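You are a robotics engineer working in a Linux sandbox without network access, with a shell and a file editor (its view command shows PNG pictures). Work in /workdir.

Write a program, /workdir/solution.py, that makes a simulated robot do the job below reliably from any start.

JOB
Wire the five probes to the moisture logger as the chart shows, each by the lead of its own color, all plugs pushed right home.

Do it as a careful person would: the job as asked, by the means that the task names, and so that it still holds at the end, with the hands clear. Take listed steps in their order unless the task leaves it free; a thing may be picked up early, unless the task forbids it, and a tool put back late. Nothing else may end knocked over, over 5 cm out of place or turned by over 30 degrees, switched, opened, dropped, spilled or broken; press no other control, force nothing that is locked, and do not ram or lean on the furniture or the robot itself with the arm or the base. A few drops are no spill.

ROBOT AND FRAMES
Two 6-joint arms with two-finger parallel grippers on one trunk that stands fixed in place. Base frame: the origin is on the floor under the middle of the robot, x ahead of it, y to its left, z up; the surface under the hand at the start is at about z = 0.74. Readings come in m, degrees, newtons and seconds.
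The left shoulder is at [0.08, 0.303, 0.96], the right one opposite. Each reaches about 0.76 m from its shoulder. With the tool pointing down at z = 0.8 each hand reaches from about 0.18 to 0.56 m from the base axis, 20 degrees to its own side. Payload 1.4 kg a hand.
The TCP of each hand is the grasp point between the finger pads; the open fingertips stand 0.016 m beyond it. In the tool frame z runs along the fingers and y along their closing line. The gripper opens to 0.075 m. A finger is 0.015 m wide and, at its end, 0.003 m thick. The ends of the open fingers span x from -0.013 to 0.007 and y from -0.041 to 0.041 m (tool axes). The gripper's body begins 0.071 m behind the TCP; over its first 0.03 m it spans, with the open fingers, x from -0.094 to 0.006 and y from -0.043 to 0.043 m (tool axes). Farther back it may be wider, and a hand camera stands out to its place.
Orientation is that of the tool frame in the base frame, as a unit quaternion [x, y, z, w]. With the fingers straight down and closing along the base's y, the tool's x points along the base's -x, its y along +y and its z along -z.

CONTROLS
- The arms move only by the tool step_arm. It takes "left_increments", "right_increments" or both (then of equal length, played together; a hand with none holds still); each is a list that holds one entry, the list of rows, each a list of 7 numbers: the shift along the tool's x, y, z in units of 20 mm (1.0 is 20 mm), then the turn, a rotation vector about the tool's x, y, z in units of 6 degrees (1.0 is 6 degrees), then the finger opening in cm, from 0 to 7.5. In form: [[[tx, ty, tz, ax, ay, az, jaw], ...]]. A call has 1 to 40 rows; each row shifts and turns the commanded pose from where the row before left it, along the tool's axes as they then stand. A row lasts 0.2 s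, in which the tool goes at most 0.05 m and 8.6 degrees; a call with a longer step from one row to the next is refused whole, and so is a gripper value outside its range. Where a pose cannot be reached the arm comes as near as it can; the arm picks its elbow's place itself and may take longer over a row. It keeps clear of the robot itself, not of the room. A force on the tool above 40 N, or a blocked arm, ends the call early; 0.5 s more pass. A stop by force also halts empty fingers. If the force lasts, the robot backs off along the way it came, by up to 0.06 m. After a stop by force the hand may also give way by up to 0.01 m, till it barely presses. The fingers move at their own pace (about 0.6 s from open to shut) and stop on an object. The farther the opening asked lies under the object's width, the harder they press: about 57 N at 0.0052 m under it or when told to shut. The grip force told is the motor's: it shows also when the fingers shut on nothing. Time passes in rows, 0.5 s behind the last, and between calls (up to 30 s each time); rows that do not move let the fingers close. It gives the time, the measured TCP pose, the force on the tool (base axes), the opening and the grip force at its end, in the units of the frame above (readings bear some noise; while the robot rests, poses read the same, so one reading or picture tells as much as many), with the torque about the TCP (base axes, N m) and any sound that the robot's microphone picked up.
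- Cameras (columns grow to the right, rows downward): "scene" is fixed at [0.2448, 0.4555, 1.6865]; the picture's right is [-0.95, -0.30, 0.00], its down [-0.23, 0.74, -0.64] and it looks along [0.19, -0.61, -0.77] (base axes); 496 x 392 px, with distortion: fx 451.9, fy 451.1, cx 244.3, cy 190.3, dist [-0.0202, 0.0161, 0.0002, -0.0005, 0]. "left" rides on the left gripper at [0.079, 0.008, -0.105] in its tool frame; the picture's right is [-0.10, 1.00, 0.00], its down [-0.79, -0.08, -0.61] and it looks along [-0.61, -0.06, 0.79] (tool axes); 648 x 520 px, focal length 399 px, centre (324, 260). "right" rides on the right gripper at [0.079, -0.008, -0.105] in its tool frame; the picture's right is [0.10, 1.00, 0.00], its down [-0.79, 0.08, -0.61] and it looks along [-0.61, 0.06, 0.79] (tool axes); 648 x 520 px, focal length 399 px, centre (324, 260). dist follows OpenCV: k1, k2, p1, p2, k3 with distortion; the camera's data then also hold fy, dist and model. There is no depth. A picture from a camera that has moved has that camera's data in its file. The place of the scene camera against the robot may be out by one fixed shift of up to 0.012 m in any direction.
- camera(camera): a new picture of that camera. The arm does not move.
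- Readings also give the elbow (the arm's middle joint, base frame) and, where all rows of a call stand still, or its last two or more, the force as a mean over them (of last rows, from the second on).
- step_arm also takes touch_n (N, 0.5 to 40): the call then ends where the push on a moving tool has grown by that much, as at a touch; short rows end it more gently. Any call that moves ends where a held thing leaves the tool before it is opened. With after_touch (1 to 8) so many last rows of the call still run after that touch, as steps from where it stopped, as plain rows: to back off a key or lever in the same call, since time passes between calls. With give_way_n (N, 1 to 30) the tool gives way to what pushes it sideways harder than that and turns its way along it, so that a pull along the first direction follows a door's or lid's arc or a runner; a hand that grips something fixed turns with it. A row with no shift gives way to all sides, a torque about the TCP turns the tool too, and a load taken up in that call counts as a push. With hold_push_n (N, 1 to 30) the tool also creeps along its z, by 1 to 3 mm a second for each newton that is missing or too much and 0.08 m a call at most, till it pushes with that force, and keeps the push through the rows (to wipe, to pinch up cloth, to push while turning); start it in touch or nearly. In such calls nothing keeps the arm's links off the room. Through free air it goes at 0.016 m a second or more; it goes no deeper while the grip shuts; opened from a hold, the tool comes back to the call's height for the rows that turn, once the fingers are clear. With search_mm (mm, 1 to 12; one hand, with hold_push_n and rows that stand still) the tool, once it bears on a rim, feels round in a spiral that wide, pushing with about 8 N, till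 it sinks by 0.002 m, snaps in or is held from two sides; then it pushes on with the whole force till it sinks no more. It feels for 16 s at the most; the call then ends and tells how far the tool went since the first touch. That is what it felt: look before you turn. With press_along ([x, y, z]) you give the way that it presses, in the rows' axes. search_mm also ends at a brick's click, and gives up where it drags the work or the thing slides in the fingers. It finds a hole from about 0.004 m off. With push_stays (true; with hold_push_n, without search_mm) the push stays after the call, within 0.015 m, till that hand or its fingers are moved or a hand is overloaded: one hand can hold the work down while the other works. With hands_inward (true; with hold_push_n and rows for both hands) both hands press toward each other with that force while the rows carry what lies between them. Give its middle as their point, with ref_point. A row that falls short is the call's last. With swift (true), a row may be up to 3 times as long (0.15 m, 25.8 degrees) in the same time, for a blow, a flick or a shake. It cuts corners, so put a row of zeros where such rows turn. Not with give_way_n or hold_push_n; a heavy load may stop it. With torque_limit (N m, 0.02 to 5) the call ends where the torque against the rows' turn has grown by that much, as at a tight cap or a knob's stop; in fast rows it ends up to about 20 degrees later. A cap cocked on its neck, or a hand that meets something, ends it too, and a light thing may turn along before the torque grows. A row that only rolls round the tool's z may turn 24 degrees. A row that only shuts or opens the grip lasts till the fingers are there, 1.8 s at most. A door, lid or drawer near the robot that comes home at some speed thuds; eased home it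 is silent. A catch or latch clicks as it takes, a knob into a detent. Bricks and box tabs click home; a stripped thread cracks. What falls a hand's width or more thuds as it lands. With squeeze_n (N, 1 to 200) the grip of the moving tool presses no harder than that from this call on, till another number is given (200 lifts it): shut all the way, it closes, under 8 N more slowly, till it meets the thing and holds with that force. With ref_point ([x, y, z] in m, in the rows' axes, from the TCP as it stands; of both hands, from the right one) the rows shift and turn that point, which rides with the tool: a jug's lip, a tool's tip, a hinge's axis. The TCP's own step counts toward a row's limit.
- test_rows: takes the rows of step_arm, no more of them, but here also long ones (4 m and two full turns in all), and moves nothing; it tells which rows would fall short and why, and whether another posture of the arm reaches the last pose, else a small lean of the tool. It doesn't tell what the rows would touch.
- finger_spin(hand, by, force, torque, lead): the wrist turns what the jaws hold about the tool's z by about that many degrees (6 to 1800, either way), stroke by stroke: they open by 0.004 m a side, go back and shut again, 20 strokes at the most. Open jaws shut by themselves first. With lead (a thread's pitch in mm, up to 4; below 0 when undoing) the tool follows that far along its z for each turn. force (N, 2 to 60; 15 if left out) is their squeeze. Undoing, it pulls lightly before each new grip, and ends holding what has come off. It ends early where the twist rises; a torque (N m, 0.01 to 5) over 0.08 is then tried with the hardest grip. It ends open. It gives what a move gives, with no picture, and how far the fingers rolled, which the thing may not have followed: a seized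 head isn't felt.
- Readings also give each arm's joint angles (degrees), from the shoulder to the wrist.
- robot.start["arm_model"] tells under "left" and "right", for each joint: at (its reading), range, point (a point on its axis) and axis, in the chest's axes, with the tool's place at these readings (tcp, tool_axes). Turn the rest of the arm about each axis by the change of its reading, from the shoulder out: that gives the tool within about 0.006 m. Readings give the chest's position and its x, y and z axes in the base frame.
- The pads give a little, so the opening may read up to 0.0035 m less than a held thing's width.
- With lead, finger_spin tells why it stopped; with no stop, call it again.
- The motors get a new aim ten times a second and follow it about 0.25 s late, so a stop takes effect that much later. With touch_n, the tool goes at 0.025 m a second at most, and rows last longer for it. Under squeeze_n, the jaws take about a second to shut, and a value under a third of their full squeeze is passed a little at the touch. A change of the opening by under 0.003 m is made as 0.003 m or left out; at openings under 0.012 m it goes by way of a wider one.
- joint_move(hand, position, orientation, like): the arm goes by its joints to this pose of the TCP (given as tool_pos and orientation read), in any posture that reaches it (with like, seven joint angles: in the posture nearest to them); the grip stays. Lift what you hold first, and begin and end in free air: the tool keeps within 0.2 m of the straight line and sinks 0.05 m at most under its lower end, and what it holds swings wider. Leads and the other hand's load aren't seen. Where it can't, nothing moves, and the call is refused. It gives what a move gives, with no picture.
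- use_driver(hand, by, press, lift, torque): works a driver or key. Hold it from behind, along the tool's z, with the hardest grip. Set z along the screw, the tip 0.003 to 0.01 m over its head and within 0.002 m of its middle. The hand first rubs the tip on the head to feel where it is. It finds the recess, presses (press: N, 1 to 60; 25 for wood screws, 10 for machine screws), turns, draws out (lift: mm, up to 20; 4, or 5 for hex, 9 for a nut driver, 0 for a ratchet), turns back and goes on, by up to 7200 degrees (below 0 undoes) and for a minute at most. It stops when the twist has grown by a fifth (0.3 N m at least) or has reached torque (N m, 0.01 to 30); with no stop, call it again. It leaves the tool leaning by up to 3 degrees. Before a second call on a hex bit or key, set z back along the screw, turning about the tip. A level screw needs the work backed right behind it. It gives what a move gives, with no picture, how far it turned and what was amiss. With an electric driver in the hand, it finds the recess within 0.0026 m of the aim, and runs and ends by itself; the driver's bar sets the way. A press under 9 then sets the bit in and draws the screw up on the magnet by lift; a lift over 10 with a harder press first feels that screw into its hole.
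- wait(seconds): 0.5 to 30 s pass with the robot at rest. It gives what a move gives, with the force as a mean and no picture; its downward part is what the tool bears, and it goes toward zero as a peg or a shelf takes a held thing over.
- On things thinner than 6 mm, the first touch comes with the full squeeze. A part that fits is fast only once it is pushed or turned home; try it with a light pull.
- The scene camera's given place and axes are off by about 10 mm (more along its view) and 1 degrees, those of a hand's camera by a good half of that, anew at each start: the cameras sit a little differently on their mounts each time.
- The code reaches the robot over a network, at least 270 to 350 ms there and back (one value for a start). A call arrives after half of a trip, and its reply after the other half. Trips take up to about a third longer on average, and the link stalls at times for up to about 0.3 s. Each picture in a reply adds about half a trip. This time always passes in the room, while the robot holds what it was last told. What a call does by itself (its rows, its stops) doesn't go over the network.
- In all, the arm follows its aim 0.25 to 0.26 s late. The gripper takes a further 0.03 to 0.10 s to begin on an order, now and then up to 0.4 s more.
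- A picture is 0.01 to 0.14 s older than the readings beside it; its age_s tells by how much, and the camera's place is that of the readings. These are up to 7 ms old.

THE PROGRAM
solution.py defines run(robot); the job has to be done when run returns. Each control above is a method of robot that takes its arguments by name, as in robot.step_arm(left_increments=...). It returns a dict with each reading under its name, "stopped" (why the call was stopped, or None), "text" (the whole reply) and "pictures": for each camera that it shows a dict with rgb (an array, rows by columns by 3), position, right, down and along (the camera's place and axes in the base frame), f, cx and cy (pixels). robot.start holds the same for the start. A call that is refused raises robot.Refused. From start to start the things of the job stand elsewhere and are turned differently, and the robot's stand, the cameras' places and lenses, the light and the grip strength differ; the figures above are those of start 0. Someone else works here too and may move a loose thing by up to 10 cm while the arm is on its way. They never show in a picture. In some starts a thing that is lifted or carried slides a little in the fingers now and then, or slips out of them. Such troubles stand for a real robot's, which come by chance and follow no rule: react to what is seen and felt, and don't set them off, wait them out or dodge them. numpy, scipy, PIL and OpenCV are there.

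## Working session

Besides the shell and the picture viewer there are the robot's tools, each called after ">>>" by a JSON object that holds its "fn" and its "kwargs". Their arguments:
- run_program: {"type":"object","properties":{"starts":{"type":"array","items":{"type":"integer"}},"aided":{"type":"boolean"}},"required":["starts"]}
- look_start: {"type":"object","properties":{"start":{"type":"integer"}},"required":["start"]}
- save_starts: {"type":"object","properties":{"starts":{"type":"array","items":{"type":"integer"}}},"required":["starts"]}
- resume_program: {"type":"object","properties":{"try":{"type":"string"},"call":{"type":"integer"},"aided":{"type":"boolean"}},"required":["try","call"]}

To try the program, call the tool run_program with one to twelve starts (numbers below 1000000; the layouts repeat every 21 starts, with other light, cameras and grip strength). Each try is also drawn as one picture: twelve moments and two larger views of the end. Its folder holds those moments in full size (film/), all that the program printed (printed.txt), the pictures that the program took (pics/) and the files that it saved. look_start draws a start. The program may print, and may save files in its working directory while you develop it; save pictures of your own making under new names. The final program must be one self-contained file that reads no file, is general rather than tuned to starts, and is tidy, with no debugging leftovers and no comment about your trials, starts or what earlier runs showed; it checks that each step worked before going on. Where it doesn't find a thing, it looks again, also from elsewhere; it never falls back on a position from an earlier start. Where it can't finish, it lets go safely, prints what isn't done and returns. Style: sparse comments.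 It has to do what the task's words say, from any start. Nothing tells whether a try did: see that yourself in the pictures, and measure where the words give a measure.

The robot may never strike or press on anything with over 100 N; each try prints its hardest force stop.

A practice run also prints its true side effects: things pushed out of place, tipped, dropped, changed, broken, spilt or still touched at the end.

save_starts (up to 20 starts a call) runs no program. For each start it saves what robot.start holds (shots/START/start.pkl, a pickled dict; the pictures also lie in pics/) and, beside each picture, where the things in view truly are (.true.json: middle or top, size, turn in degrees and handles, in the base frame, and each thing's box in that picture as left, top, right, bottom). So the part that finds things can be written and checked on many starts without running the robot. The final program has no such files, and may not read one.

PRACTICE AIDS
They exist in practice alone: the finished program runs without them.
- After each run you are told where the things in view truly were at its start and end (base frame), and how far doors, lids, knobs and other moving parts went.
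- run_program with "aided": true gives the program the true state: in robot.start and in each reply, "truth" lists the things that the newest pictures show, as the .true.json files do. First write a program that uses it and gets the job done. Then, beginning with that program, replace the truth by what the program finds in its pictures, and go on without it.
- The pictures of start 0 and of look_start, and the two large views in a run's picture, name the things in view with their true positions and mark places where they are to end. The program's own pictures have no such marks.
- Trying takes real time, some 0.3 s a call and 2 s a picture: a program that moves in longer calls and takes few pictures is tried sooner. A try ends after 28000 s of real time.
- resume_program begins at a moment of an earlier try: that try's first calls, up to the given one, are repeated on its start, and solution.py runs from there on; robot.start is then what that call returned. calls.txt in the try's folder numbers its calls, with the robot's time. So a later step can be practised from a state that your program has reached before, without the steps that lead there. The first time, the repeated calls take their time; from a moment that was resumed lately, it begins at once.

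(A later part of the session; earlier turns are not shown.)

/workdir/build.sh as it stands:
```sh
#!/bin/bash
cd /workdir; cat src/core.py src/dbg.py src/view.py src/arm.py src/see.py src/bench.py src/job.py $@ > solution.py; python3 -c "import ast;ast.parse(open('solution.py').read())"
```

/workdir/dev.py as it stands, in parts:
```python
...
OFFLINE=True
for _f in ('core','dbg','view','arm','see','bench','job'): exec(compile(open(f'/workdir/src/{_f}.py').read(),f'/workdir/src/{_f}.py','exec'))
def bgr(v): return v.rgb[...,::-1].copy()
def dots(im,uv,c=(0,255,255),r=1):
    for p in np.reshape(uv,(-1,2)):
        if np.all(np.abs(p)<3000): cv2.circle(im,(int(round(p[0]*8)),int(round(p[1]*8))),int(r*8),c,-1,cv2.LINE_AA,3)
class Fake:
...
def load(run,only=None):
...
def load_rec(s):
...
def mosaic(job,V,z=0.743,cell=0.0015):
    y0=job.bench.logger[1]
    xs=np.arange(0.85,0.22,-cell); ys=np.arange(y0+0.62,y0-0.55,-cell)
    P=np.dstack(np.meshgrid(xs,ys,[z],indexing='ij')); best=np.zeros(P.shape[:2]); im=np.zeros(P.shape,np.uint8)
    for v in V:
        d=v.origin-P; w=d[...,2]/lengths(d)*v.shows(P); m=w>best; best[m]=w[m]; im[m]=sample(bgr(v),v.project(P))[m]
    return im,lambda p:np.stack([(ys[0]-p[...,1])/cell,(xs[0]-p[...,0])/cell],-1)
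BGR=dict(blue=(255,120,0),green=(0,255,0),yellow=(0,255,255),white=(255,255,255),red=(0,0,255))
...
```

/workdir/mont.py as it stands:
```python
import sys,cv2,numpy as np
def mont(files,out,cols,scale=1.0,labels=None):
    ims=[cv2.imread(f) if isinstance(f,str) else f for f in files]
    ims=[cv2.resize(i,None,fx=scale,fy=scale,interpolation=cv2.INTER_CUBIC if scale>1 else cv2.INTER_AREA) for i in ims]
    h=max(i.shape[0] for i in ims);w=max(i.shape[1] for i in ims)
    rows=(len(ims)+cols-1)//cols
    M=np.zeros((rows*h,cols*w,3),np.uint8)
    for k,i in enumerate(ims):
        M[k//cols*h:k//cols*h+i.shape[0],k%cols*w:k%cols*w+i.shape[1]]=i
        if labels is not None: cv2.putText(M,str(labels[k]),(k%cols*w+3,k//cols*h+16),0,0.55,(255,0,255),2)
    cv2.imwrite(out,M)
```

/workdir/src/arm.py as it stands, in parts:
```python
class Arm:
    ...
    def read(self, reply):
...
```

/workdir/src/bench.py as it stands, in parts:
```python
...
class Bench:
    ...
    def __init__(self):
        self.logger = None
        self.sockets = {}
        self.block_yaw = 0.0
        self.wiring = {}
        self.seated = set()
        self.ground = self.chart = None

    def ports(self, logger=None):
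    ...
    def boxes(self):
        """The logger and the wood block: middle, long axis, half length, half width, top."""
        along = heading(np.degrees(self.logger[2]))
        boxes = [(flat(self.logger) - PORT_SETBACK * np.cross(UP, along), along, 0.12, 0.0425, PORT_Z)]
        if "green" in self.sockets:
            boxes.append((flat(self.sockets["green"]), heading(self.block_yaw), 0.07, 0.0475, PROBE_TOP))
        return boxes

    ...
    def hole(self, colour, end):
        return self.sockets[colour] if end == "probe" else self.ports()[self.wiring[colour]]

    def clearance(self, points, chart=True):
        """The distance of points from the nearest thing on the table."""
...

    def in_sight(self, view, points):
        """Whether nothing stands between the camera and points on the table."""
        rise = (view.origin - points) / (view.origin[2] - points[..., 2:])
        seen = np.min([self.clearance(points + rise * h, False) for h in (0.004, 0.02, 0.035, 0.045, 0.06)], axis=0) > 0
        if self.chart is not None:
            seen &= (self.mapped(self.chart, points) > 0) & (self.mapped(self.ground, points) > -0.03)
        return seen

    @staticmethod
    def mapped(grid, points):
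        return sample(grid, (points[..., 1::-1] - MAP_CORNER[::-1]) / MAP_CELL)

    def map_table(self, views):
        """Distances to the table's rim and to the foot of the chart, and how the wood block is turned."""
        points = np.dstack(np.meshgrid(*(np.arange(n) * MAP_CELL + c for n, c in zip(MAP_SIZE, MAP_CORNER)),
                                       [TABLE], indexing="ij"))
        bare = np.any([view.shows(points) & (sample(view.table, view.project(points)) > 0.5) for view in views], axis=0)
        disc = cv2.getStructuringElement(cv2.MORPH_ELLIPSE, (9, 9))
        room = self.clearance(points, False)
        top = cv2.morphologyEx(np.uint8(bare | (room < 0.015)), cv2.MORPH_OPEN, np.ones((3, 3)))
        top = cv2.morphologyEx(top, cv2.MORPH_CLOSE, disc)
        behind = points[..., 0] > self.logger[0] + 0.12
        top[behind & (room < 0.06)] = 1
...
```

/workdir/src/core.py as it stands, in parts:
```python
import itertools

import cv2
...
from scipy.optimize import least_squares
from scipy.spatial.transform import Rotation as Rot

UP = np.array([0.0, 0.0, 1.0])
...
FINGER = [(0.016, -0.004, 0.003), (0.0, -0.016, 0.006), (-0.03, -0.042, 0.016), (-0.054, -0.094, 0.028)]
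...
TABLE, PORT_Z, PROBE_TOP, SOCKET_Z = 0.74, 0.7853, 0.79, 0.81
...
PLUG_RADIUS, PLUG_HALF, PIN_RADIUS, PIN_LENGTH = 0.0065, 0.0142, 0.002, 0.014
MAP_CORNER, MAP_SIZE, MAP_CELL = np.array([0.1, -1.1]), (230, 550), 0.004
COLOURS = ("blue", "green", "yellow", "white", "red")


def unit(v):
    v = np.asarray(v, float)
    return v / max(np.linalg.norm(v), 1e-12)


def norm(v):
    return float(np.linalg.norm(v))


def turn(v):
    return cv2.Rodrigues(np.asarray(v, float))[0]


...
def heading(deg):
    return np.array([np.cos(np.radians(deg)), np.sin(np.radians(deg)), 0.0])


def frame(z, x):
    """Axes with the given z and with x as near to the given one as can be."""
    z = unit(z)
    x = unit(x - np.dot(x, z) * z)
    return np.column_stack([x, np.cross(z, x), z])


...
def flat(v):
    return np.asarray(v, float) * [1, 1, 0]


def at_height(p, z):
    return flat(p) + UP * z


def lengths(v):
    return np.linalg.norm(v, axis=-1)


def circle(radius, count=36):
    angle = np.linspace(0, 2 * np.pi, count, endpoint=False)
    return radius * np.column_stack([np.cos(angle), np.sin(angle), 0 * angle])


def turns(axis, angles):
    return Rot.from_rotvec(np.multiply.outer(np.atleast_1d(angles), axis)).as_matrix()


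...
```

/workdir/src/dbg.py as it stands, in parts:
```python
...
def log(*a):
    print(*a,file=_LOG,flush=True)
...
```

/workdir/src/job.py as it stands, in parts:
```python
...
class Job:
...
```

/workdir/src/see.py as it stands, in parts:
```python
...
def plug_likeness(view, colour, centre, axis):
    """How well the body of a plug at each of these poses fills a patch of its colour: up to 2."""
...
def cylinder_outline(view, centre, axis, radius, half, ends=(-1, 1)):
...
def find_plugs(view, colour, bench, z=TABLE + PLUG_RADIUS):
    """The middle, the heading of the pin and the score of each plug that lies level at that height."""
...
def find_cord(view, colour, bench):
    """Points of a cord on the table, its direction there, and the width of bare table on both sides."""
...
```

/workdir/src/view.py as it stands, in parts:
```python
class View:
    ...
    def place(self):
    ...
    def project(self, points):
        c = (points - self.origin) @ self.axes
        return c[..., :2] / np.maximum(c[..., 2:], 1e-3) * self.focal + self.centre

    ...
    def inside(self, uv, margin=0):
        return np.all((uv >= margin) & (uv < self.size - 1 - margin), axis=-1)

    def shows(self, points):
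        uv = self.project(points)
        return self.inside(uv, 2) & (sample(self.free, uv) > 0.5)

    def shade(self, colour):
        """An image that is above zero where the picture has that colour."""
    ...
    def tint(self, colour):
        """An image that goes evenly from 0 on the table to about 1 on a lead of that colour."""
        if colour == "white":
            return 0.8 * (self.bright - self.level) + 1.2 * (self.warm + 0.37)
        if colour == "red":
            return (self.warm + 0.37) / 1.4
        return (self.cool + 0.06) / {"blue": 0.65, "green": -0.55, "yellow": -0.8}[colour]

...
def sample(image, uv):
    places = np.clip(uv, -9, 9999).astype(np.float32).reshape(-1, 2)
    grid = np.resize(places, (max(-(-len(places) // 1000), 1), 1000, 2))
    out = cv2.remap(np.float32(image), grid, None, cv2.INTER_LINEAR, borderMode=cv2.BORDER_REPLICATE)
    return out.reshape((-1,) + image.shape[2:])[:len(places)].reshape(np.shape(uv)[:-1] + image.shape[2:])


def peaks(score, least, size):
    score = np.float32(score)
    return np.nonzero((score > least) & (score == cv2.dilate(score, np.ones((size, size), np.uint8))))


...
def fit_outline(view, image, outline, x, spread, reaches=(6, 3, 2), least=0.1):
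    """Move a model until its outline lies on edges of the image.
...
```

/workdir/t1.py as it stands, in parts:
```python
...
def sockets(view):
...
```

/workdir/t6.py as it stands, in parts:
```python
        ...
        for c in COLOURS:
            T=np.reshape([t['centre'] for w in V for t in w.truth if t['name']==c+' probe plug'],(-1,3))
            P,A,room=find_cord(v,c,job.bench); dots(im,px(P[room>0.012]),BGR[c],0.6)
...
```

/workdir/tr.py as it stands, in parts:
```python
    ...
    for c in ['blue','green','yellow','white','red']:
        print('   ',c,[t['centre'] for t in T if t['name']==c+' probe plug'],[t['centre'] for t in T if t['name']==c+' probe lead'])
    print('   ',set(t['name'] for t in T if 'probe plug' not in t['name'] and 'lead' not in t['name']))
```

View /workdir/v/a.png

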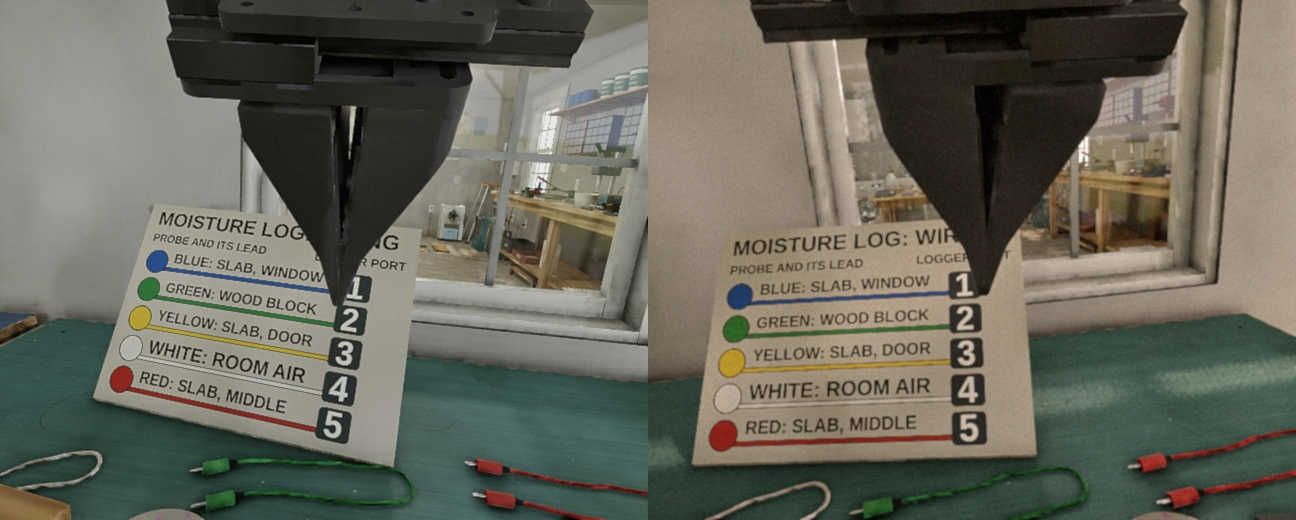

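```bash
cd /workdir && python3 -c "
from dev import *
ims=[];lab=[]
for r in ('013_start0','013_start15'):
    job,V=load(r)
    for c,s in job.bench.sockets.items():
        v=min([v for v in V if v.shows(s) and v.inside(v.project(s),40)],key=lambda v:(s-v.origin)@v.axes[:,2])
        u=np.int32(v.project(s)); ims.append(bgr(v)[u[1]-40:u[1]+40,u[0]-40:u[0]+40]); lab.append('%s %.2f'%(c,(s-v.origin)@v.axes[:,2]))
mont(ims,'v/a.png',5,4,lab)
"
```

```text
(no output)
```

View /workdir/v/a.png

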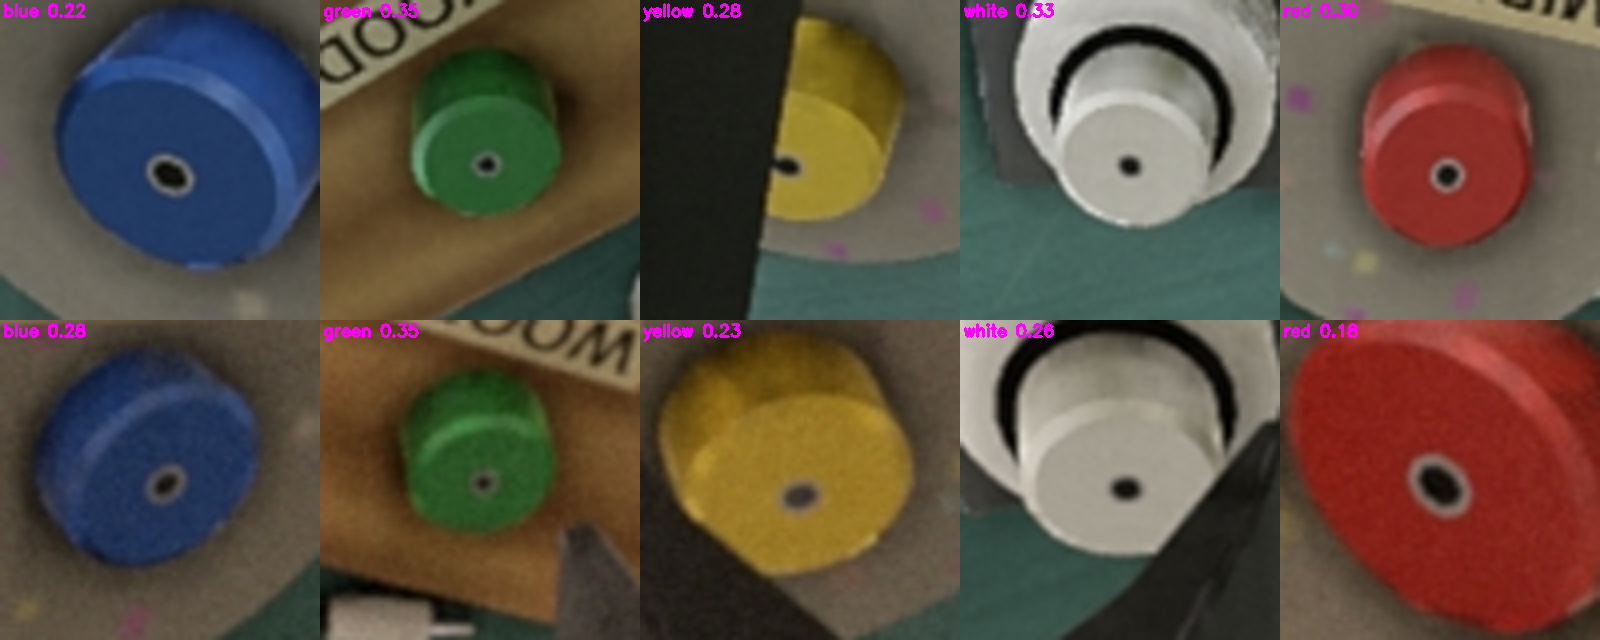

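```bash
cd /workdir && ls shots | tr '\n' ' '; cat > src/plan.py <<'EOF'


def hand_points(opening):
    """Points on the outside of the fingers, the gripper's body and the camera, in the tool's axes."""
    z, flank, thick = np.array(FINGER[::-1]).T
    points = []
    for h in np.linspace(0.016, -0.054, 8):
        back = np.interp(h, z, flank)
        points += [(x, sign * (opening / 2 + np.interp(h, z, thick)), h)
                   for x in np.linspace(0.007, back, 2 - int(back / 0.02)) for sign in (-1, 1)]
    points += itertools.product(np.linspace(-0.094, 0.006, 6), np.linspace(-0.05, 0.05, 6), (-0.062, -0.1))
    points += [(x, y, z) for x, z in ((0.03, -0.085), (0.055, -0.088), (0.08, -0.09), (0.1, -0.1), (0.108, -0.125))
               for y in (-0.028, -0.01, 0.01, 0.028)]
    return np.array(points)


def hand_room(bench, p, R, opening):
    """How far the hand is from the things on the table, at each of these poses."""
    hand = hand_points(opening)
    points = p[..., None, :] + hand @ np.swapaxes(R, -1, -2)
    return np.minimum(bench.clearance(points).min(axis=-1), points[..., hand[:, 2] < -0.02, 2].min(axis=-1) - TABLE)


def grasp_pose(centre, axis, radius, tilt):
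    """The pose that pinches a level rod with the fingertips at the height of what it lies on."""
    R = frame(-UP, axis) @ tilt
    corners = np.array([(x, y * (radius + 0.003), 0.016) for x in (-0.004, 0.007) for y in (-1, 1)])
    up = R[..., 2, :]
    depth = (radius + (up @ corners.T).min(axis=-1)) / up[..., 2]
    return centre - depth[..., None] * R[..., 2], R


def plan_grasp(arm, bench, centre, axis, radius, angles, cost, litter):
    """The cheapest way, of these skews, leans and pitches, in which the arm gets at a rod: cost, tilt, opening."""
    tilt = Rot.from_euler("ZXY", angles, degrees=True).as_matrix()
    p, R = grasp_pose(centre, axis, radius, tilt)
    above = p - 0.05 * R[..., 2] + 0.02 * UP
    margin = np.minimum(arm.margin(p, R), arm.margin(above, R))
    cost = cost + 0.3 * np.maximum(10 - margin, 0)
    best = np.inf, None, None
    chosen = [k for k in np.argsort(cost) if margin[k] > 2][:150]
    for spare, penalty in ((0.018, 0), (0.011, 2)) if chosen else ():
        opening = 2 * radius + spare + 0.012 * np.abs(np.sin(np.radians(angles[chosen, 0])))
        room = np.array([min(hand_room(bench, np.array([p[k], above[k]]), R[k], w).min(),
                             bench.litter_room(litter, p[k] + hand_points(w)[:8] @ R[k].T) + 0.003)
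                         for k, w in zip(chosen, opening)])
        total = np.where(room > 0.002, cost[chosen] + penalty + 600 * np.maximum(0.012 - room, 0), np.inf)
        if total.min() < best[0]:
            best = total.min(), tilt[chosen[total.argmin()]], opening[total.argmin()]
    return best
EOF
python3 - <<'EOF'
import re
s=open('/workdir/src/bench.py').read()
s=s.replace('''    def in_sight(self''','''    @staticmethod
    def litter_room(plugs, points):
        """The distance of the nearest of these points from any of these loose plugs."""
        spines = np.reshape([centre + k * axis for centre, axis in plugs for k in (-0.014, -0.005, 0.005, 0.016)], (-1, 3))
        return lengths(points[:, None] - spines).min(initial=1.0) - PLUG_RADIUS

    def in_sight(self''')
open('/workdir/src/bench.py','w').write(s)
EOF
sed -i "s#src/bench.py src/job.py#src/bench.py src/plan.py src/job.py#" build.sh; sed -i "s/'bench','job'/'bench','plan','job'/" dev.py
cat >> dev.py <<'EOF'
def truth_job(s):
    r=Fake(); r.start=pickle.load(open(f'shots/{s}/start.pkl','rb')); job=Job(r); b=job.bench
    T={}
    for c in ('left','right','scene'):
        for t in json.load(open(f'shots/{s}/pics/000_{c}.true.json'))['things']: T[(t['name'],tuple(t['centre']))]=t
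    T=list(T.values()); return job,T
EOF
python3 -c "
from dev import *
job,T=truth_job(0)
for t in T:
    if 'plug' not in t['name'] and 'lead' not in t['name']: print({k:v for k,v in t.items() if k!='box'})
"
```

```text
0 1 10 11 12 13 14 15 16 17 18 19 2 20 21 22 23 24 25 26 27 28 29 3 30 31 32 33 34 35 36 37 38 39 4 5 6 7 8 9 {'name': 'moisture logger', 'centre': [0.379, -0.265, 0.762], 'size': [0.24, 0.085, 0.045], 'yaw': -89.0, 'tilt': 0, 'foot_top_z': [0.74, 0.785]}
```

```bash
cd /workdir && cat > t7.py <<'EOF'
from dev import *
ang=np.array(list(itertools.product([0,15,-15,30,-30,180,165,195,150,210],[0,8,-8,16,-16,24,-24,32,-32],[0,12,24,-12])),float)
cost=np.abs(np.sin(np.radians(ang[:,0])))*10+(ang[:,1]/12)**2+np.abs(ang[:,2])/12
for s in range(21):
    job,T=truth_job(s); b=job.bench
    lg=[t for t in T if 'logger' in t['name']][0]; b.logger=np.r_[lg['centre'][:2],np.radians(lg['yaw'])]
    for c,dy in dict(green=.33,blue=.12,red=-.01,yellow=-.15,white=-.3).items(): b.sockets[c]=np.array([b.logger[0]+.13,b.logger[1]+dy,.81])
    b.block_yaw=90
    out=[]
    allp=[]
    for c in COLOURS:
        L=[t for t in T if t['name']==c+' probe lead']
        for t in T:
            if t['name']==c+' probe plug' and L:
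                C=np.array(t['centre']); k=np.array(L[0]['corners']); e=k[lengths(k-C).argmin()]
                allp.append((c,C,unit(flat(C-e))))
    for c in ('green','white','red'):
        res=[]
        for cc,C,d in allp:
            if cc!=c: continue
            for a in job.arms:
                r=plan_grasp(a,b,C,d,PLUG_RADIUS,ang,cost,[(x,y) for _,x,y in allp if x is not C])
                if r[1] is not None: res.append((round(r[0],1),a.side[0],round(norm(flat(C)-a.base),2),Rot.from_matrix(r[1]).as_euler('ZXY',degrees=True).round().astype(int).tolist()))
        out.append(f'{c[0]} n{sum(cc==c for cc,_,_ in allp)} {min(res) if res else None}')
    print(s,' | '.join(out).replace('np.float64',''))
EOF
time python3 t7.py
```

```text
0 g n2 ((1.8), 'r', 0.57, [0, -16, 0]) | w n2 ((2.6), 'l', 0.5, [-165, 0, 0]) | r n2 ((4.0), 'r', 0.63, [180, 24, 0])Traceback (most recent call last):
  File "/workdir/t7.py", line 6, in <module>
    lg=[t for t in T if 'logger' in t['name']][0]; b.logger=np.r_[lg['centre'][:2],np.radians(lg['yaw'])]
       ~~~~~~~~~~~~~~~~~~~~~~~~~~~~~~~~~~~~~~~^^^
IndexError: list index out of range

real	0m1.055s
user	0m1.175s
sys	0m0.052s
```

```bash
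cd /workdir && python3 - <<'EOF'
s=open('t7.py').read()
s=s.replace("    lg=[t for t in T if 'logger' in t['name']][0];","    lg=[t for t in T+(truth_job(s+21)[1] if s<19 else []) if 'logger' in t['name']]\n    if not lg: print(s,'no logger'); continue\n    lg=lg[0];")
open('t7.py','w').write(s)
EOF
python3 t7.py
```

```text
0 g n2 ((1.8), 'r', 0.57, [0, -16, 0]) | w n2 ((2.6), 'l', 0.5, [-165, 0, 0]) | r n2 ((4.0), 'r', 0.63, [180, 24, 0])
1 no logger
2 g n2 ((2.8), 'r', 0.6, [0, -16, -12]) | w n2 ((11.8), 'l', 0.65, [165, 24, 12]) | r n1 ((2.8), 'r', 0.59, [180, 16, -12])
3 g n2 ((1.4), 'r', 0.58, [180, 8, 0]) | w n2 ((8.9), 'l', 0.6, [-150, 8, 24]) | r n2 ((1.8), 'r', 0.6, [0, -16, 0])
4 g n2 ((0.4), 'r', 0.56, [0, -8, 0]) | w n2 ((5.0), 'l', 0.6, [0, -24, -12]) | r n2 ((1.4), 'r', 0.55, [0, -8, -12])
5 g n2 ((16.7), 'r', 0.67, [-15, -32, 12]) | w n2 None | r n2 ((7.8), 'r', 0.61, [-150, 16, -12])
6 g n2 ((13.6), 'r', 0.65, [-15, -32, 0]) | w n2 ((0.0), 'l', 0.49, [180, 0, 0]) | r n2 ((8.1), 'r', 0.65, [0, -32, -12])
7 g n2 ((1.8), 'r', 0.59, [0, -16, 0]) | w n2 ((5.0), 'l', 0.44, [150, 0, 0]) | r n2 ((1.4), 'r', 0.59, [0, -8, 12])
8 g n2 ((1.8), 'r', 0.6, [180, 16, 0]) | w n2 ((5.0), 'l', 0.61, [0, -24, -12]) | r n2 ((2.8), 'r', 0.57, [0, -16, -12])
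9 g n2 ((1.8), 'r', 0.6, [0, -16, 0]) | w n2 ((16.6), 'l', 0.69, [165, 32, 24]) | r n2 ((1.8), 'r', 0.59, [0, -16, 0])
10 g n2 ((5.5), 'r', 0.6, [180, 24, -12]) | w n1 ((1.4), 'l', 0.56, [0, -8, -12]) | r n2 ((1.8), 'r', 0.61, [180, 16, 0])
11 g n2 ((1.8), 'r', 0.6, [180, 16, 0]) | w n1 ((5.4), 'l', 0.62, [-165, 16, 12]) | r n2 ((1.8), 'r', 0.6, [180, 16, 0])
12 g n2 ((13.6), 'r', 0.61, [180, 32, 0]) | w n2 ((1.4), 'l', 0.56, [180, 8, -12]) | r n2 ((7.1), 'r', 0.66, [0, -32, 0])
13 g n2 ((1.8), 'r', 0.61, [0, -16, 0]) | w n2 ((1.8), 'l', 0.6, [0, -16, 0]) | r n2 ((1.8), 'r', 0.58, [180, 16, 0])
14 g n2 ((7.6), 'r', 0.65, [-15, -24, 12]) | w n2 ((0.4), 'l', 0.53, [180, 8, 0]) | r n2 ((7.1), 'r', 0.66, [180, 32, 0])
15 no logger
16 g n2 ((1.8), 'r', 0.58, [0, -16, 0]) | w n2 ((0.0), 'l', 0.43, [180, 0, 0]) | r n2 ((0.4), 'r', 0.56, [0, -8, 0])
17 g n2 ((2.4), 'l', 0.6, [0, -8, 24]) | w n2 None | r n2 ((2.8), 'l', 0.59, [180, 16, -12])
18 g n2 ((5.1), 'r', 0.63, [0, -16, 12]) | w n0 None | r n2 ((0.6), 'r', 0.56, [180, 8, 0])
19 g n2 ((4.0), 'r', 0.63, [0, -24, 0]) | w n2 ((1.0), 'l', 0.43, [0, 0, -12]) | r n2 ((1.8), 'r', 0.59, [180, 16, 0])
20 g n2 ((1.7), 'r', 0.55, [180, 8, -12]) | w n2 ((0.0), 'l', 0.48, [180, 0, 0]) | r n2 ((1.8), 'r', 0.57, [180, 16, 0])
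```

```bash
cd /workdir && cat > t8.py <<'EOF'
from dev import *
for s in (2,5,6,9,12,14,17,18,39):
    job,T=truth_job(s)
    print(s,[t['centre'][:2] for t in T if 'logger' in t['name']])
    for t in T:
        if t['name'] in ('white probe lead','green probe lead','red probe lead'):
            k=np.array(t['corners']); print('   ',t['name'][:5],np.int32(k[:,:2]*1000).tolist(),[int(1000*min(norm(flat(p)-a.base) for a in job.arms)) for p in k])
EOF
python3 t8.py
```

```text
2 [[0.386, -0.266]]
    green [[613, -275], [593, -433], [645, -440], [659, -262]] [553, 549, 601, 600]
    white [[588, 2], [547, -181], [585, -189], [633, -14]] [606, 501, 536, 640]
    red p [[580, -483], [577, -665], [618, -666], [628, -485]] [551, 632, 667, 597]
5 []
    green [[644, -103], [605, -290], [640, -296], [689, -121]] [616, 545, 580, 654]
    white [[711, 64], [628, -103], [660, -119], [753, 41]] [692, 601, 626, 739]
    red p [[684, -510], [636, -510], [639, -692], [680, -692]] [658, 613, 699, 733]
6 [[0.426, -0.216]]
    green [[682, -112], [637, -128], [703, -302], [737, -289]] [649, 601, 642, 676]
    white [[535, 252], [430, 98], [460, 78], [574, 224]] [477, 421, 457, 519]
    red p [[685, -501], [637, -505], [655, -686], [696, -683]] [656, 612, 709, 742]
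9 [[0.378, -0.23]]
    green [[652, -217], [604, -220], [622, -406], [657, -403]] [597, 549, 571, 605]
    white [[711, 52], [686, -133], [721, -138], [758, 44]] [696, 647, 680, 743]
    red p [[581, -455], [574, -637], [615, -639], [629, -458]] [543, 614, 650, 590]
12 [[0.437, -0.208]]
    green [[655, -220], [602, -287], [647, -370], [738, -345]] [600, 542, 591, 679]
    white [[647, 212], [606, 237], [611, 45], [645, 43]] [593, 549, 607, 639]
    red p [[652, -412], [601, -590], [636, -602], [696, -432]] [602, 613, 650, 649]
14 [[0.425, -0.22]]
    green [[648, -168], [575, -340], [608, -354], [690, -188]] [602, 516, 550, 639]
    white [[632, 208], [584, 217], [604, 28], [639, 29]] [579, 530, 608, 639]
    red p [[634, -504], [579, -677], [618, -691], [680, -520]] [609, 641, 681, 657]
17 [[0.379, 0.293]]
    green [[604, 376], [564, 194], [599, 186], [650, 365]] [549, 515, 551, 593]
    white [[566, 726], [519, 734], [551, 546], [586, 548]] [661, 631, 549, 581]
    red p [[589, 17], [552, -160], [591, -170], [636, 7]] [600, 511, 546, 646]
18 [[0.376, -0.226]]
    green [[603, -99], [582, -285], [621, -289], [650, -111]] [578, 522, 561, 619]
    white [[665, 58], [555, 5], [593, -57], [694, -51]] [651, 576, 585, 681]
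    red p [[600, -475], [585, -656], [625, -661], [648, -480]] [567, 634, 670, 614]
39 [[0.376, -0.226]]
    green [[603, -99], [582, -285], [621, -289], [650, -111]] [578, 522, 561, 619]
    white [[665, 58], [555, 5], [593, -57], [694, -51]] [651, 576, 585, 681]
    red p [[600, -475], [585, -656], [625, -661], [648, -480]] [567, 634, 670, 614]
```

```bash
cd /workdir && cat > src/plan.py <<'EOF'


def hand_points():
    """Points on the shut fingers, the gripper's body and the camera (tool axes), and the finger each moves with."""
    z, flank, thick = np.array(FINGER[::-1]).T
    points = []
    for h in np.linspace(0.016, -0.054, 8):
        back = np.interp(h, z, flank)
        points += [(x, sign * np.interp(h, z, thick), h, sign)
                   for x in np.linspace(0.007, back, 2 - int(back / 0.02)) for sign in (-1, 1)]
    points += itertools.product(np.linspace(-0.094, 0.006, 6), np.linspace(-0.05, 0.05, 6), (-0.062, -0.1), [0])
    points += [(x, y, z, 0) for x, z in ((0.03, -0.085), (0.055, -0.088), (0.08, -0.09), (0.1, -0.1), (0.108, -0.125))
               for y in (-0.028, -0.01, 0.01, 0.028)]
    return np.array(points)[:, :3], np.outer(np.array(points)[:, 3], [0, 0.5, 0])


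HAND, HAND_OPENS = hand_points()


def hand_at(p, R, opening):
    return p[..., None, :] + (HAND + np.multiply.outer(opening, HAND_OPENS)) @ np.swapaxes(R, -1, -2)


def hand_room(bench, points):
    return np.minimum(bench.clearance(points).min(axis=-1), points[..., HAND[:, 2] < -0.02, 2].min(axis=-1) - TABLE)


def grasp_pose(centre, axis, radius, tilt):
    """The pose that pinches a level rod with the fingertips down on what it lies on."""
    R = np.stack([axis, np.cross(axis, UP), 0 * axis - UP], axis=-1) @ tilt
    corners = np.array([(x, y * (radius + 0.003), 0.016) for x in (-0.004, 0.007) for y in (-1, 1)])
    up = R[..., 2, :]
    depth = (radius + (up @ corners.T).min(axis=-1)) / up[..., 2]
    return centre - depth[..., None] * R[..., 2], R


def plan_grasp(arm, bench, rods, radius, angles):
    """The cheapest grasp of one of the rods (middles, axes, costs) at one of the angles (skew, lean, pitch, cost)."""
    centres, axes, costs = (np.repeat(part, len(angles), axis=0) for part in rods)
    tilts = np.tile(Rot.from_euler("ZXY", angles[:, :3], degrees=True).as_matrix(), (len(rods[0]), 1, 1))
    p, R = grasp_pose(centres, axes, radius, tilts)
    above = p - HOVER * R[..., 2]
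    margin = np.minimum(arm.margin(p, R), arm.margin(above, R))
    costs = costs + np.tile(angles[:, 3], len(rods[0])) + 0.3 * np.maximum(10 - margin, 0)
    order = np.argsort(costs)
    order = order[margin[order] > 2]
    best = Grasp(np.inf)
    for part in np.split(order, np.arange(100, len(order), 100))[:40]:
        if not len(part) or costs[part[0]] > best.cost:
            break
        for spare, penalty in ((0.018, 0), (0.011, 2)):
            opening = 2 * radius + spare + 0.014 * abs(tilts[part, 0, 1])
            low = hand_at(p[part], R[part], opening)
            room = np.minimum(hand_room(bench, low), hand_room(bench, hand_at(above[part], R[part], opening)))
            room = np.minimum(room, bench.litter_room(low[:, :8], centres[part]) + 0.003)
            total = np.where(room > 0.002, costs[part] + penalty + 600 * np.maximum(0.012 - room, 0), np.inf)
            if total.min() < best.cost:
                k = part[total.argmin()]
                best = Grasp(total.min(), arm, centres[k], axes[k], radius, tilts[k], opening[total.argmin()], k // len(angles))
    return best


def plan_pivot(arm, bench, held, goal, start, anchor):
    """The cheapest wall at which a plug, held at that angle to the fingers, can be levered round to the goal."""
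    best = np.inf, None
    for point, inward, penalty in bench.walls():
        cost = penalty + 10 * norm(flat(point - start)) + 100 * max(norm(flat(point - anchor)) - 0.3, 0)
        if cost < best[0]:
            p, R = (np.array(part) for part in zip(*pivot_path(point, inward, held, goal, 0, 4)))
            p, R = np.vstack([p, p[:1] - 0.02 * inward, p[-1:] + 0.08 * UP]), R[[0, 1, 2, 3, 0, 3]]
            margin = arm.margin(p, R).min()
            room = hand_room(bench, hand_at(p, R, 0.013)).min() if margin > 3 else 0
            room = min(room, bench.clearance(point - 0.035 * inward) - 0.012)
            cost += 0.3 * max(10 - margin, 0) + 400 * max(0.008 - room, 0)
            if room > 0.002 and cost < best[0]:
                best = cost, (point, inward)
    return best


def leaning(toward, lean):
    """The camera on that side, the fingers pointing down and away from it."""
    return frame(-UP * np.cos(np.radians(lean)) - toward * np.sin(np.radians(lean)), toward)


def pivot_path(point, inward, held, goal, overlap, count):
    """Poses that carry the pinch up and toward a wall, round the pin's tip, which stays at that point of it."""
    poses = []
    for u in np.linspace(0, 1, count):
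        slope = np.radians(30 + 55 * u)
        R = leaning(inward, (held - 60) * (1 - u) + (goal - 10) * u)
        pinch = point + inward * (overlap * min(0.3 + 5 * u, 1) - LEVER * np.cos(slope))
        poses.append((pinch + UP * LEVER * (1.1 * np.sin(slope) - 0.05) - R @ PINCH, R))
    return poses


def plan_seat(arm, bench, hole, plug):
    """The cost and the axes of the best way to hold a plug (tip and axis in the tool's axes) upright over a hole."""
    upright = frame(-UP, unit(arm.base - flat(hole))) @ frame(plug[1], np.array([1.0, 0, 0])).T
    rolls = np.arange(-100, 101, 10)
    R = turns(UP, np.radians(rolls)) @ upright
    p = hole - R @ plug[0]
    margin = np.minimum(arm.margin(p + 0.04 * UP, R), arm.margin(p - 0.04 * UP, R))
    room = bench.clearance(hand_at(p - PIN_LENGTH * UP, R, 0.024)[:, HAND[:, 2] < -0.02]).min(axis=-1)
    costs = abs(rolls) / 30 + 0.3 * np.maximum(15 - margin, 0) + 300 * np.maximum(0.02 - room, 0)
    costs[(margin < 2) | (room < 0.002)] = np.inf
    return costs.min(), R[costs.argmin()]


def held_at(angle):
    """The tip and the axis, in the tool's axes, of a plug that points so many degrees away from the fingers."""
    axis = turn([0, np.radians(angle), 0]) @ UP
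    return PINCH + (LEVER - 0.002) * axis, axis
EOF
python3 - <<'EOF'
s=open('/workdir/src/bench.py').read()
i=s.index('    @staticmethod\n    def litter_room'); j=s.index('    def in_sight')
s=s[:i]+'''    def litter_room(self, points, but):
        """The distance of each set of points from the loose plugs, leaving out the plug at the given place."""
        room = np.ones(len(points))
        for centre, axis in itertools.chain(*self.plugs.values()):
            spine = centre + np.outer([-0.011, -0.004, 0.004, 0.011], axis)
            gap = lengths(points[:, :, None] - spine).min(axis=(1, 2)) - PLUG_RADIUS
            room = np.where(lengths(but - centre) > 0.006, np.minimum(room, gap), room)
        return room

    def walls(self):
        """Places on upright faces to lever a pin against, the way into the face, and how little they are liked."""
        for k, (middle, along, long, wide, top) in enumerate(self.boxes()):
            across = np.cross(UP, along)
            for normal, depth, side, half in ((along, long, across, wide), (across, wide, along, 0.05)):
                for sign, shift in itertools.product((-1, 1), np.linspace(0.0125 - half, half - 0.0125, 7)):
                    point = middle + sign * depth * normal + shift * side + (top - 0.017) * UP
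                    yield point, -sign * normal, 4 * k + 20 * abs(shift)
        for colour, socket in self.sockets.items():
            for angle in range(0, 360, 15) if colour not in ("green", "white") else ():
                yield at_height(socket, PROBE_TOP - 0.017) + 0.05 * heading(angle), -heading(angle), 3

'''+s[j:]
s=s.replace("        self.seated = set()\n","        self.seated = set()\n        self.plugs, self.cords = {}, {}\n")
open('/workdir/src/bench.py','w').write(s)
s=open('/workdir/src/core.py').read()
s=s.replace("import itertools\n","import collections\nimport itertools\n").replace("from scipy.spatial.transform","from scipy.sparse.csgraph import dijkstra\nfrom scipy.spatial.transform")
s=s.replace('''COLOURS = (''','''CORD_RADIUS, LEAD_LENGTH = 0.002, 0.53
PINCH, LEVER, HOVER = np.array([-0.001, 0.0, 0.0095]), 0.033, 0.06
COLOURS = (''')
s=s.replace('''"white", "red")
''','''"white", "red")

Grasp = collections.namedtuple("Grasp", "cost arm centre axis radius tilt opening which", defaults=[None] * 7)
''')
open('/workdir/src/core.py','w').write(s)
EOF
cat >> src/see.py <<'EOF'


def merge_plugs(views, colour, bench):
    """The plugs that these pictures agree on, the surest first."""
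    seen = [(centre, axis, (score - 2.1) * (0.3 + edges) * (unit(view.origin - centre)[2] / norm(view.origin - centre)) ** 2)
            for view in views for centre, axis, score, edges in find_plugs(view, colour, bench)]
    centres, axes, weights = (np.array(part) for part in zip(*seen)) if seen else np.zeros((3, 0))
    plugs = []
    while weights.any() and len(plugs) < 2:
        close = lengths(centres[:, None] - centres) < 0.012
        group = close[(close @ weights).argmax()]
        best = (weights * group).argmax()
        plugs.append((centres[best], axes[best] * np.sign((weights * group) @ axes @ axes[best])))
        weights[group] = 0
    return plugs


def trace_cord(views, colour, bench, plugs):
    """The points of the cord that hang together with the plugs: place, direction, room, way to the nearest tip."""
    points, axes, room = (np.concatenate(part) for part in zip(*(find_cord(view, colour, bench) for view in views)))
    keep = np.unique(np.rint(points / 0.005), axis=0, return_index=True)[1]
    for centre, axis in plugs:
        keep = keep[lengths(points[keep] - centre - 0.003 * axis) > 0.03]
    nodes = np.vstack([centre - 0.024 * axis for centre, axis in plugs] + [points[keep]])
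    gaps = lengths(nodes[:, None] - nodes)
    way = dijkstra(np.where(gaps < 0.025, gaps, 0), indices=range(len(plugs)), min_only=True)[len(plugs):]
    keep, way = keep[way < 0.45], way[way < 0.45]
    return points[keep], axes[keep], room[keep], way + 0.052


def read_chart(view):
    """The index of each colour's port. The rows run from port 1 down to port 5, each led by a disc of its colour."""
    coloured, discs = [colour for colour in COLOURS if colour != "white"], []
    for colour in coloured:
        width = cv2.distanceTransform(np.uint8((view.shade(colour) > 0) & view.free), cv2.DIST_L2, 5)
        v, u = peaks(cv2.GaussianBlur(width, (0, 0), 1.5), 5, 15)
        discs.append(sorted(zip(u, v, width[v, u]), key=lambda disc: -disc[2])[:5])
    best = -np.inf, None
    for choice in map(np.array, itertools.product(*discs)):
        rays, radius = view.rays(choice[:, :2]), choice[:, 2].mean()
        order = np.argsort(-rays[:, 2] / lengths(rays))
        for gap in range(5) if choice[:, 2].min() > 0.75 * radius else ():
            rows = np.delete(np.arange(5), gap)
            step, first = np.polyfit(rows, choice[order, :2], 1)
            if lengths(first + np.outer(rows, step) - choice[order, :2]).max() < 0.3 * radius < norm(step) / 7 < radius / 2:
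                white = sample(view.tone.min(axis=2), first + gap * step + circle(0.5 * radius, 12)[:, :2]).min()
                if white > best[0]:
                    best = white, {"white": gap, **{coloured[k]: int(row) for k, row in zip(order, rows)}}
    return best[1]


def find_held(view, colour, angles):
    """The tip and the axis, in the tool's axes, of a plug between the fingers, or None."""
    def plug(x):
        axis = unit([np.sin(x[0]), x[4], np.cos(x[0])])
        return PINCH + x[1] * axis + np.array([x[2] * axis[2], x[3], -x[2] * axis[0]]), axis

    def in_room(x):
        centre, axis = plug(x)
        return view.p + view.R @ centre, view.R @ axis

    grid = np.array(list(itertools.product(np.radians(angles), np.arange(-0.008, 0.016, 0.0015), [0], [0], [0])))
    score = plug_likeness(view, colour, *(np.array(part) for part in zip(*map(in_room, grid))))
    if score.max() < 1.4:
        return None
    x, good = fit_outline(view, np.clip(view.tint(colour), 0, 0.9),
                          lambda x: cylinder_outline(view, *in_room(x), PLUG_RADIUS, PLUG_HALF),
                          grid[score.argmax()], np.array([0.2, 0.003, 0.0012, 0.0005, 0.02]), (5, 3, 2))
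    centre, axis = plug(x)
    log('held', colour, 'alpha', np.degrees(x[0]).round(1), x[1:4] * 1000, np.degrees(x[4]).round(1), 'score', score.max().round(2), good.sum(), true_held(view, colour))
    return centre + (PLUG_HALF + PIN_LENGTH) * axis, axis
EOF
cat > t7.py <<'EOF'
from dev import *
import time
ang=np.array(list(itertools.product([0,20,-20,40,-40,180,160,200,140,220],[0,8,-8,15,-15],[0,12,-12,24,-24,-36,-44])),float)
ang=np.c_[ang,np.abs(np.sin(np.radians(ang[:,0])))*5+(ang[:,1]/8)**2+np.abs(ang[:,2])/15]
ims=[]
for s in ('013_start0','013_start15',22,23,24,26,30,33,36,38):
    job,V=load(s) if isinstance(s,str) else load_rec(s); b=job.bench
    if isinstance(s,str): print(read_chart(V[-1])); V=V[:-1]
    b.map_table(V); t=time.time()
    im,px=mosaic(job,V)
    for c in COLOURS: b.plugs[c]=merge_plugs(V,c,b)
    t1=time.time()-t;out=[]
    for c in COLOURS:
        for C,d in b.plugs[c]: cv2.arrowedLine(im,np.int32(px(C)),np.int32(px(C+0.04*d)),(255,0,255),1)
        P,A,room,way=trace_cord(V,c,b,b.plugs[c]); dots(im,px(P),BGR[c],1)
        if c in ('blue','yellow'): continue
        k=np.unique(np.rint(P/0.015),axis=0,return_index=True)[1]
        g=min((plan_grasp(a,b,(P[k],A[k],40*np.maximum(0.24-way[k],0)+300*np.maximum(0.02-room[k],0)),CORD_RADIUS,ang) for a in job.arms),key=lambda g:g.cost)
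        if g.arm: out.append(f'{c[0]} {g.cost:.1f} {g.arm.side[0]} r{norm(flat(g.centre)-g.arm.base):.2f} way {way[k][g.which]:.2f}/{way.max():.2f} {Rot.from_matrix(g.tilt).as_euler("ZXY",degrees=True).round().astype(int).tolist()}'); cv2.circle(im,np.int32(px(g.centre)),6,(0,0,0),2)
        else: out.append(c+' none')
    print(s,round(t1,1),round(time.time()-t,1),' | '.join(out)); ims.append(im)
mont(ims[:6],'v/a.png',2); mont(ims[6:],'v/b.png',2)
EOF
cat >> src/dbg.py <<'EOF'
def true_plugs(view,colour):
    out=[]
    for t in view.truth or []:
        if t['name']==colour+' probe plug': out.append(t)
    return out
def true_held(view,colour):
    T=true_plugs(view,colour)
    if not T: return ''
    t=min(T,key=lambda t:norm(np.array(t['centre'])-view.p))
    return f"true {t['centre']} tilt {t['tilt']} yaw {t['yaw']}"
EOF
python3 t7.py 2>&1 | tail -20
```

```text
right [-2.8  1.  -0.4  3.8  0.4 -2.7] [-9.2  0.8  0.5] [0.1 0.2 0.8]
calibrated 132 0.48 0.02 [  366.4  -250.3 -1584.9] {'blue': array([ 505.5, -114.5]), 'green': array([512.6,  43.1]), 'yellow': array([ 478.9, -403. ]), 'white': array([ 475.3, -534.1]), 'red': array([ 482.5, -270.6])}
left [ 3.3  1.3 -1.5 -3.1 -1.3 -0.5] [-3.3  1.2 -1.1] [-0.1 -0.6  0.5]
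right [-3.   0.2  1.   3.3  0.2 -3.2] [-8.8  0.2  0.3] [-0.   0.   0.9]
30 2.3 4.2 g 1.6 r r0.58 way 0.22/0.24 [0, -8, 0] | white none | r 2.4 r r0.62 way 0.25/0.25 [0, 0, -36]
33 2.2 4.5 g 9.7 r r0.66 way 0.18/0.21 [180, 15, -36] | w 6.6 l r0.53 way 0.10/0.24 [180, 0, 12] | r 2.4 r r0.63 way 0.25/0.31 [0, 0, -36]
calibrated 70 0.5 0.0 [  370.    307.  -1494.4] {'blue': array([486.7, 454.8]), 'green': array([470.9, 620.6]), 'yellow': array([491.1, 160.2]), 'white': array([511.6,  10.7]), 'red': array([493.3, 307.1])}
left [-1.6  1.3  0.2  3.7  0.7 -0.8] [  9.   -3.8 -14.2] [ 0.7  0.6 -1.2]
right [ 1.7  0.4 -0.1 -0.2 -0.8  1.7] [ 4.  -7.3 -2.2] [ 0.2 -0.2 -0. ]
calibrated 116 0.67 0.03 [  371.5   307.4 -1488.6] {'blue': array([487.3, 456.7]), 'green': array([470.7, 622.4]), 'yellow': array([492.3, 161.2]), 'white': array([512.3,  10.7]), 'red': array([494.4, 308.4])}
left [-1.8  1.2  0.   3.7  0.5 -0.8] [  8.1  -3.9 -13.8] [ 0.7  0.7 -1.3]
right [ 1.8  0.6 -0.5  0.1 -0.6  1.7] [ 4.2 -7.6 -2.1] [ 0.1 -0.3 -0.1]
36 2.3 4.4 g 2.2 l r0.54 way 0.21/0.25 [0, -8, 0] | w 2.7 l r0.58 way 0.27/0.28 [20, -8, 0] | r 2.4 r r0.61 way 0.25/0.25 [180, 0, -36]
calibrated 100 0.45 0.0 [  381.9   287.6 -1540.3] {'blue': array([495.7, 408.9]), 'green': array([490.8, 613.3]), 'yellow': array([505.7, 123. ]), 'white': array([468.8, -17.9]), 'red': array([512.5, 279.6])}
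left [ 1.   0.2  0.3 -0.2  0.2  1.6] [  7.8  -2.4 -19.7] [-0.  -1.2  0.2]
right [-0.8 -0.   0.1  3.   0.9  0.8] [  3.5   3.  -15.6] [ 0.   0.1 -0.1]
calibrated 134 0.54 0.02 [  381.9   285.9 -1546. ] {'blue': array([496.4, 407. ]), 'green': array([492.5, 611.7]), 'yellow': array([504.9, 120.7]), 'white': array([467.1, -19.9]), 'red': array([511.9, 277.6])}
left [ 1.3  0.   0.4 -0.1  0.3  1.5] [  7.2  -2.4 -18.9] [ 0.  -1.2  0.1]
right [-0.7  0.6 -0.6  3.7  1.2  0.8] [  4.3   3.  -15.3] [ 0.  -0.2 -0.1]
38 2.2 3.8 g 1.8 l r0.55 way 0.22/0.32 [180, 8, 0] | white none | r 0.1 r r0.49 way 0.24/0.25 [0, 0, 0]
```

```bash
cd /workdir && python3 t7.py 2>&1 | grep -v '^left\|^right\|^calib' | head -20
```

```text
{'white': 3, 'blue': 0, 'green': 1, 'yellow': 2, 'red': 4}
013_start0 2.8 5.2 g 2.3 r r0.58 way 0.21/0.26 [180, 8, 0] | w 5.3 l r0.64 way 0.20/0.32 [0, 0, -44] | r 8.7 r r0.67 way 0.18/0.19 [-40, 0, -44]
{'white': 3, 'blue': 0, 'green': 1, 'yellow': 2, 'red': 4}
013_start15 2.8 5.7 g 1.6 l r0.57 way 0.24/0.25 [0, 0, -24] | w 3.4 l r0.63 way 0.24/0.25 [180, 8, -36] | r 1.6 r r0.59 way 0.25/0.25 [180, 0, -24]
22 3.0 5.3 g 2.4 r r0.61 way 0.25/0.27 [180, 0, -36] | w 7.4 l r0.41 way 0.06/0.09 [180, 0, 0] | r 5.3 r r0.68 way 0.21/0.22 [0, -8, -44]
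23 2.8 5.4 g 2.8 r r0.58 way 0.23/0.24 [0, -8, 12] | w 0.0 r r0.49 way 0.26/0.28 [0, 0, 0] | r 2.9 r r0.65 way 0.25/0.25 [180, 0, -44]
24 2.5 4.9 g 3.8 r r0.65 way 0.24/0.25 [180, 0, -44] | w 9.8 l r0.64 way 0.07/0.25 [0, 0, -44] | r 3.0 r r0.64 way 0.24/0.25 [180, 0, -44]
26 2.3 4.6 green none | w 14.2 l r0.67 way 0.13/0.20 [-40, -15, -44] | r 6.2 r r0.69 way 0.23/0.23 [-20, -8, -44]
30 2.6 4.7 g 1.6 r r0.58 way 0.22/0.24 [0, -8, 0] | white none | r 2.4 r r0.62 way 0.25/0.25 [0, 0, -36]
33 2.4 4.8 g 9.7 r r0.66 way 0.18/0.21 [180, 15, -36] | w 6.6 l r0.53 way 0.10/0.24 [180, 0, 12] | r 2.4 r r0.63 way 0.25/0.31 [0, 0, -36]
36 2.5 5.0 g 2.2 l r0.54 way 0.21/0.25 [0, -8, 0] | w 2.7 l r0.58 way 0.27/0.28 [20, -8, 0] | r 2.4 r r0.61 way 0.25/0.25 [180, 0, -36]
38 2.5 4.3 g 1.8 l r0.55 way 0.22/0.32 [180, 8, 0] | white none | r 0.1 r r0.49 way 0.24/0.25 [0, 0, 0]
```

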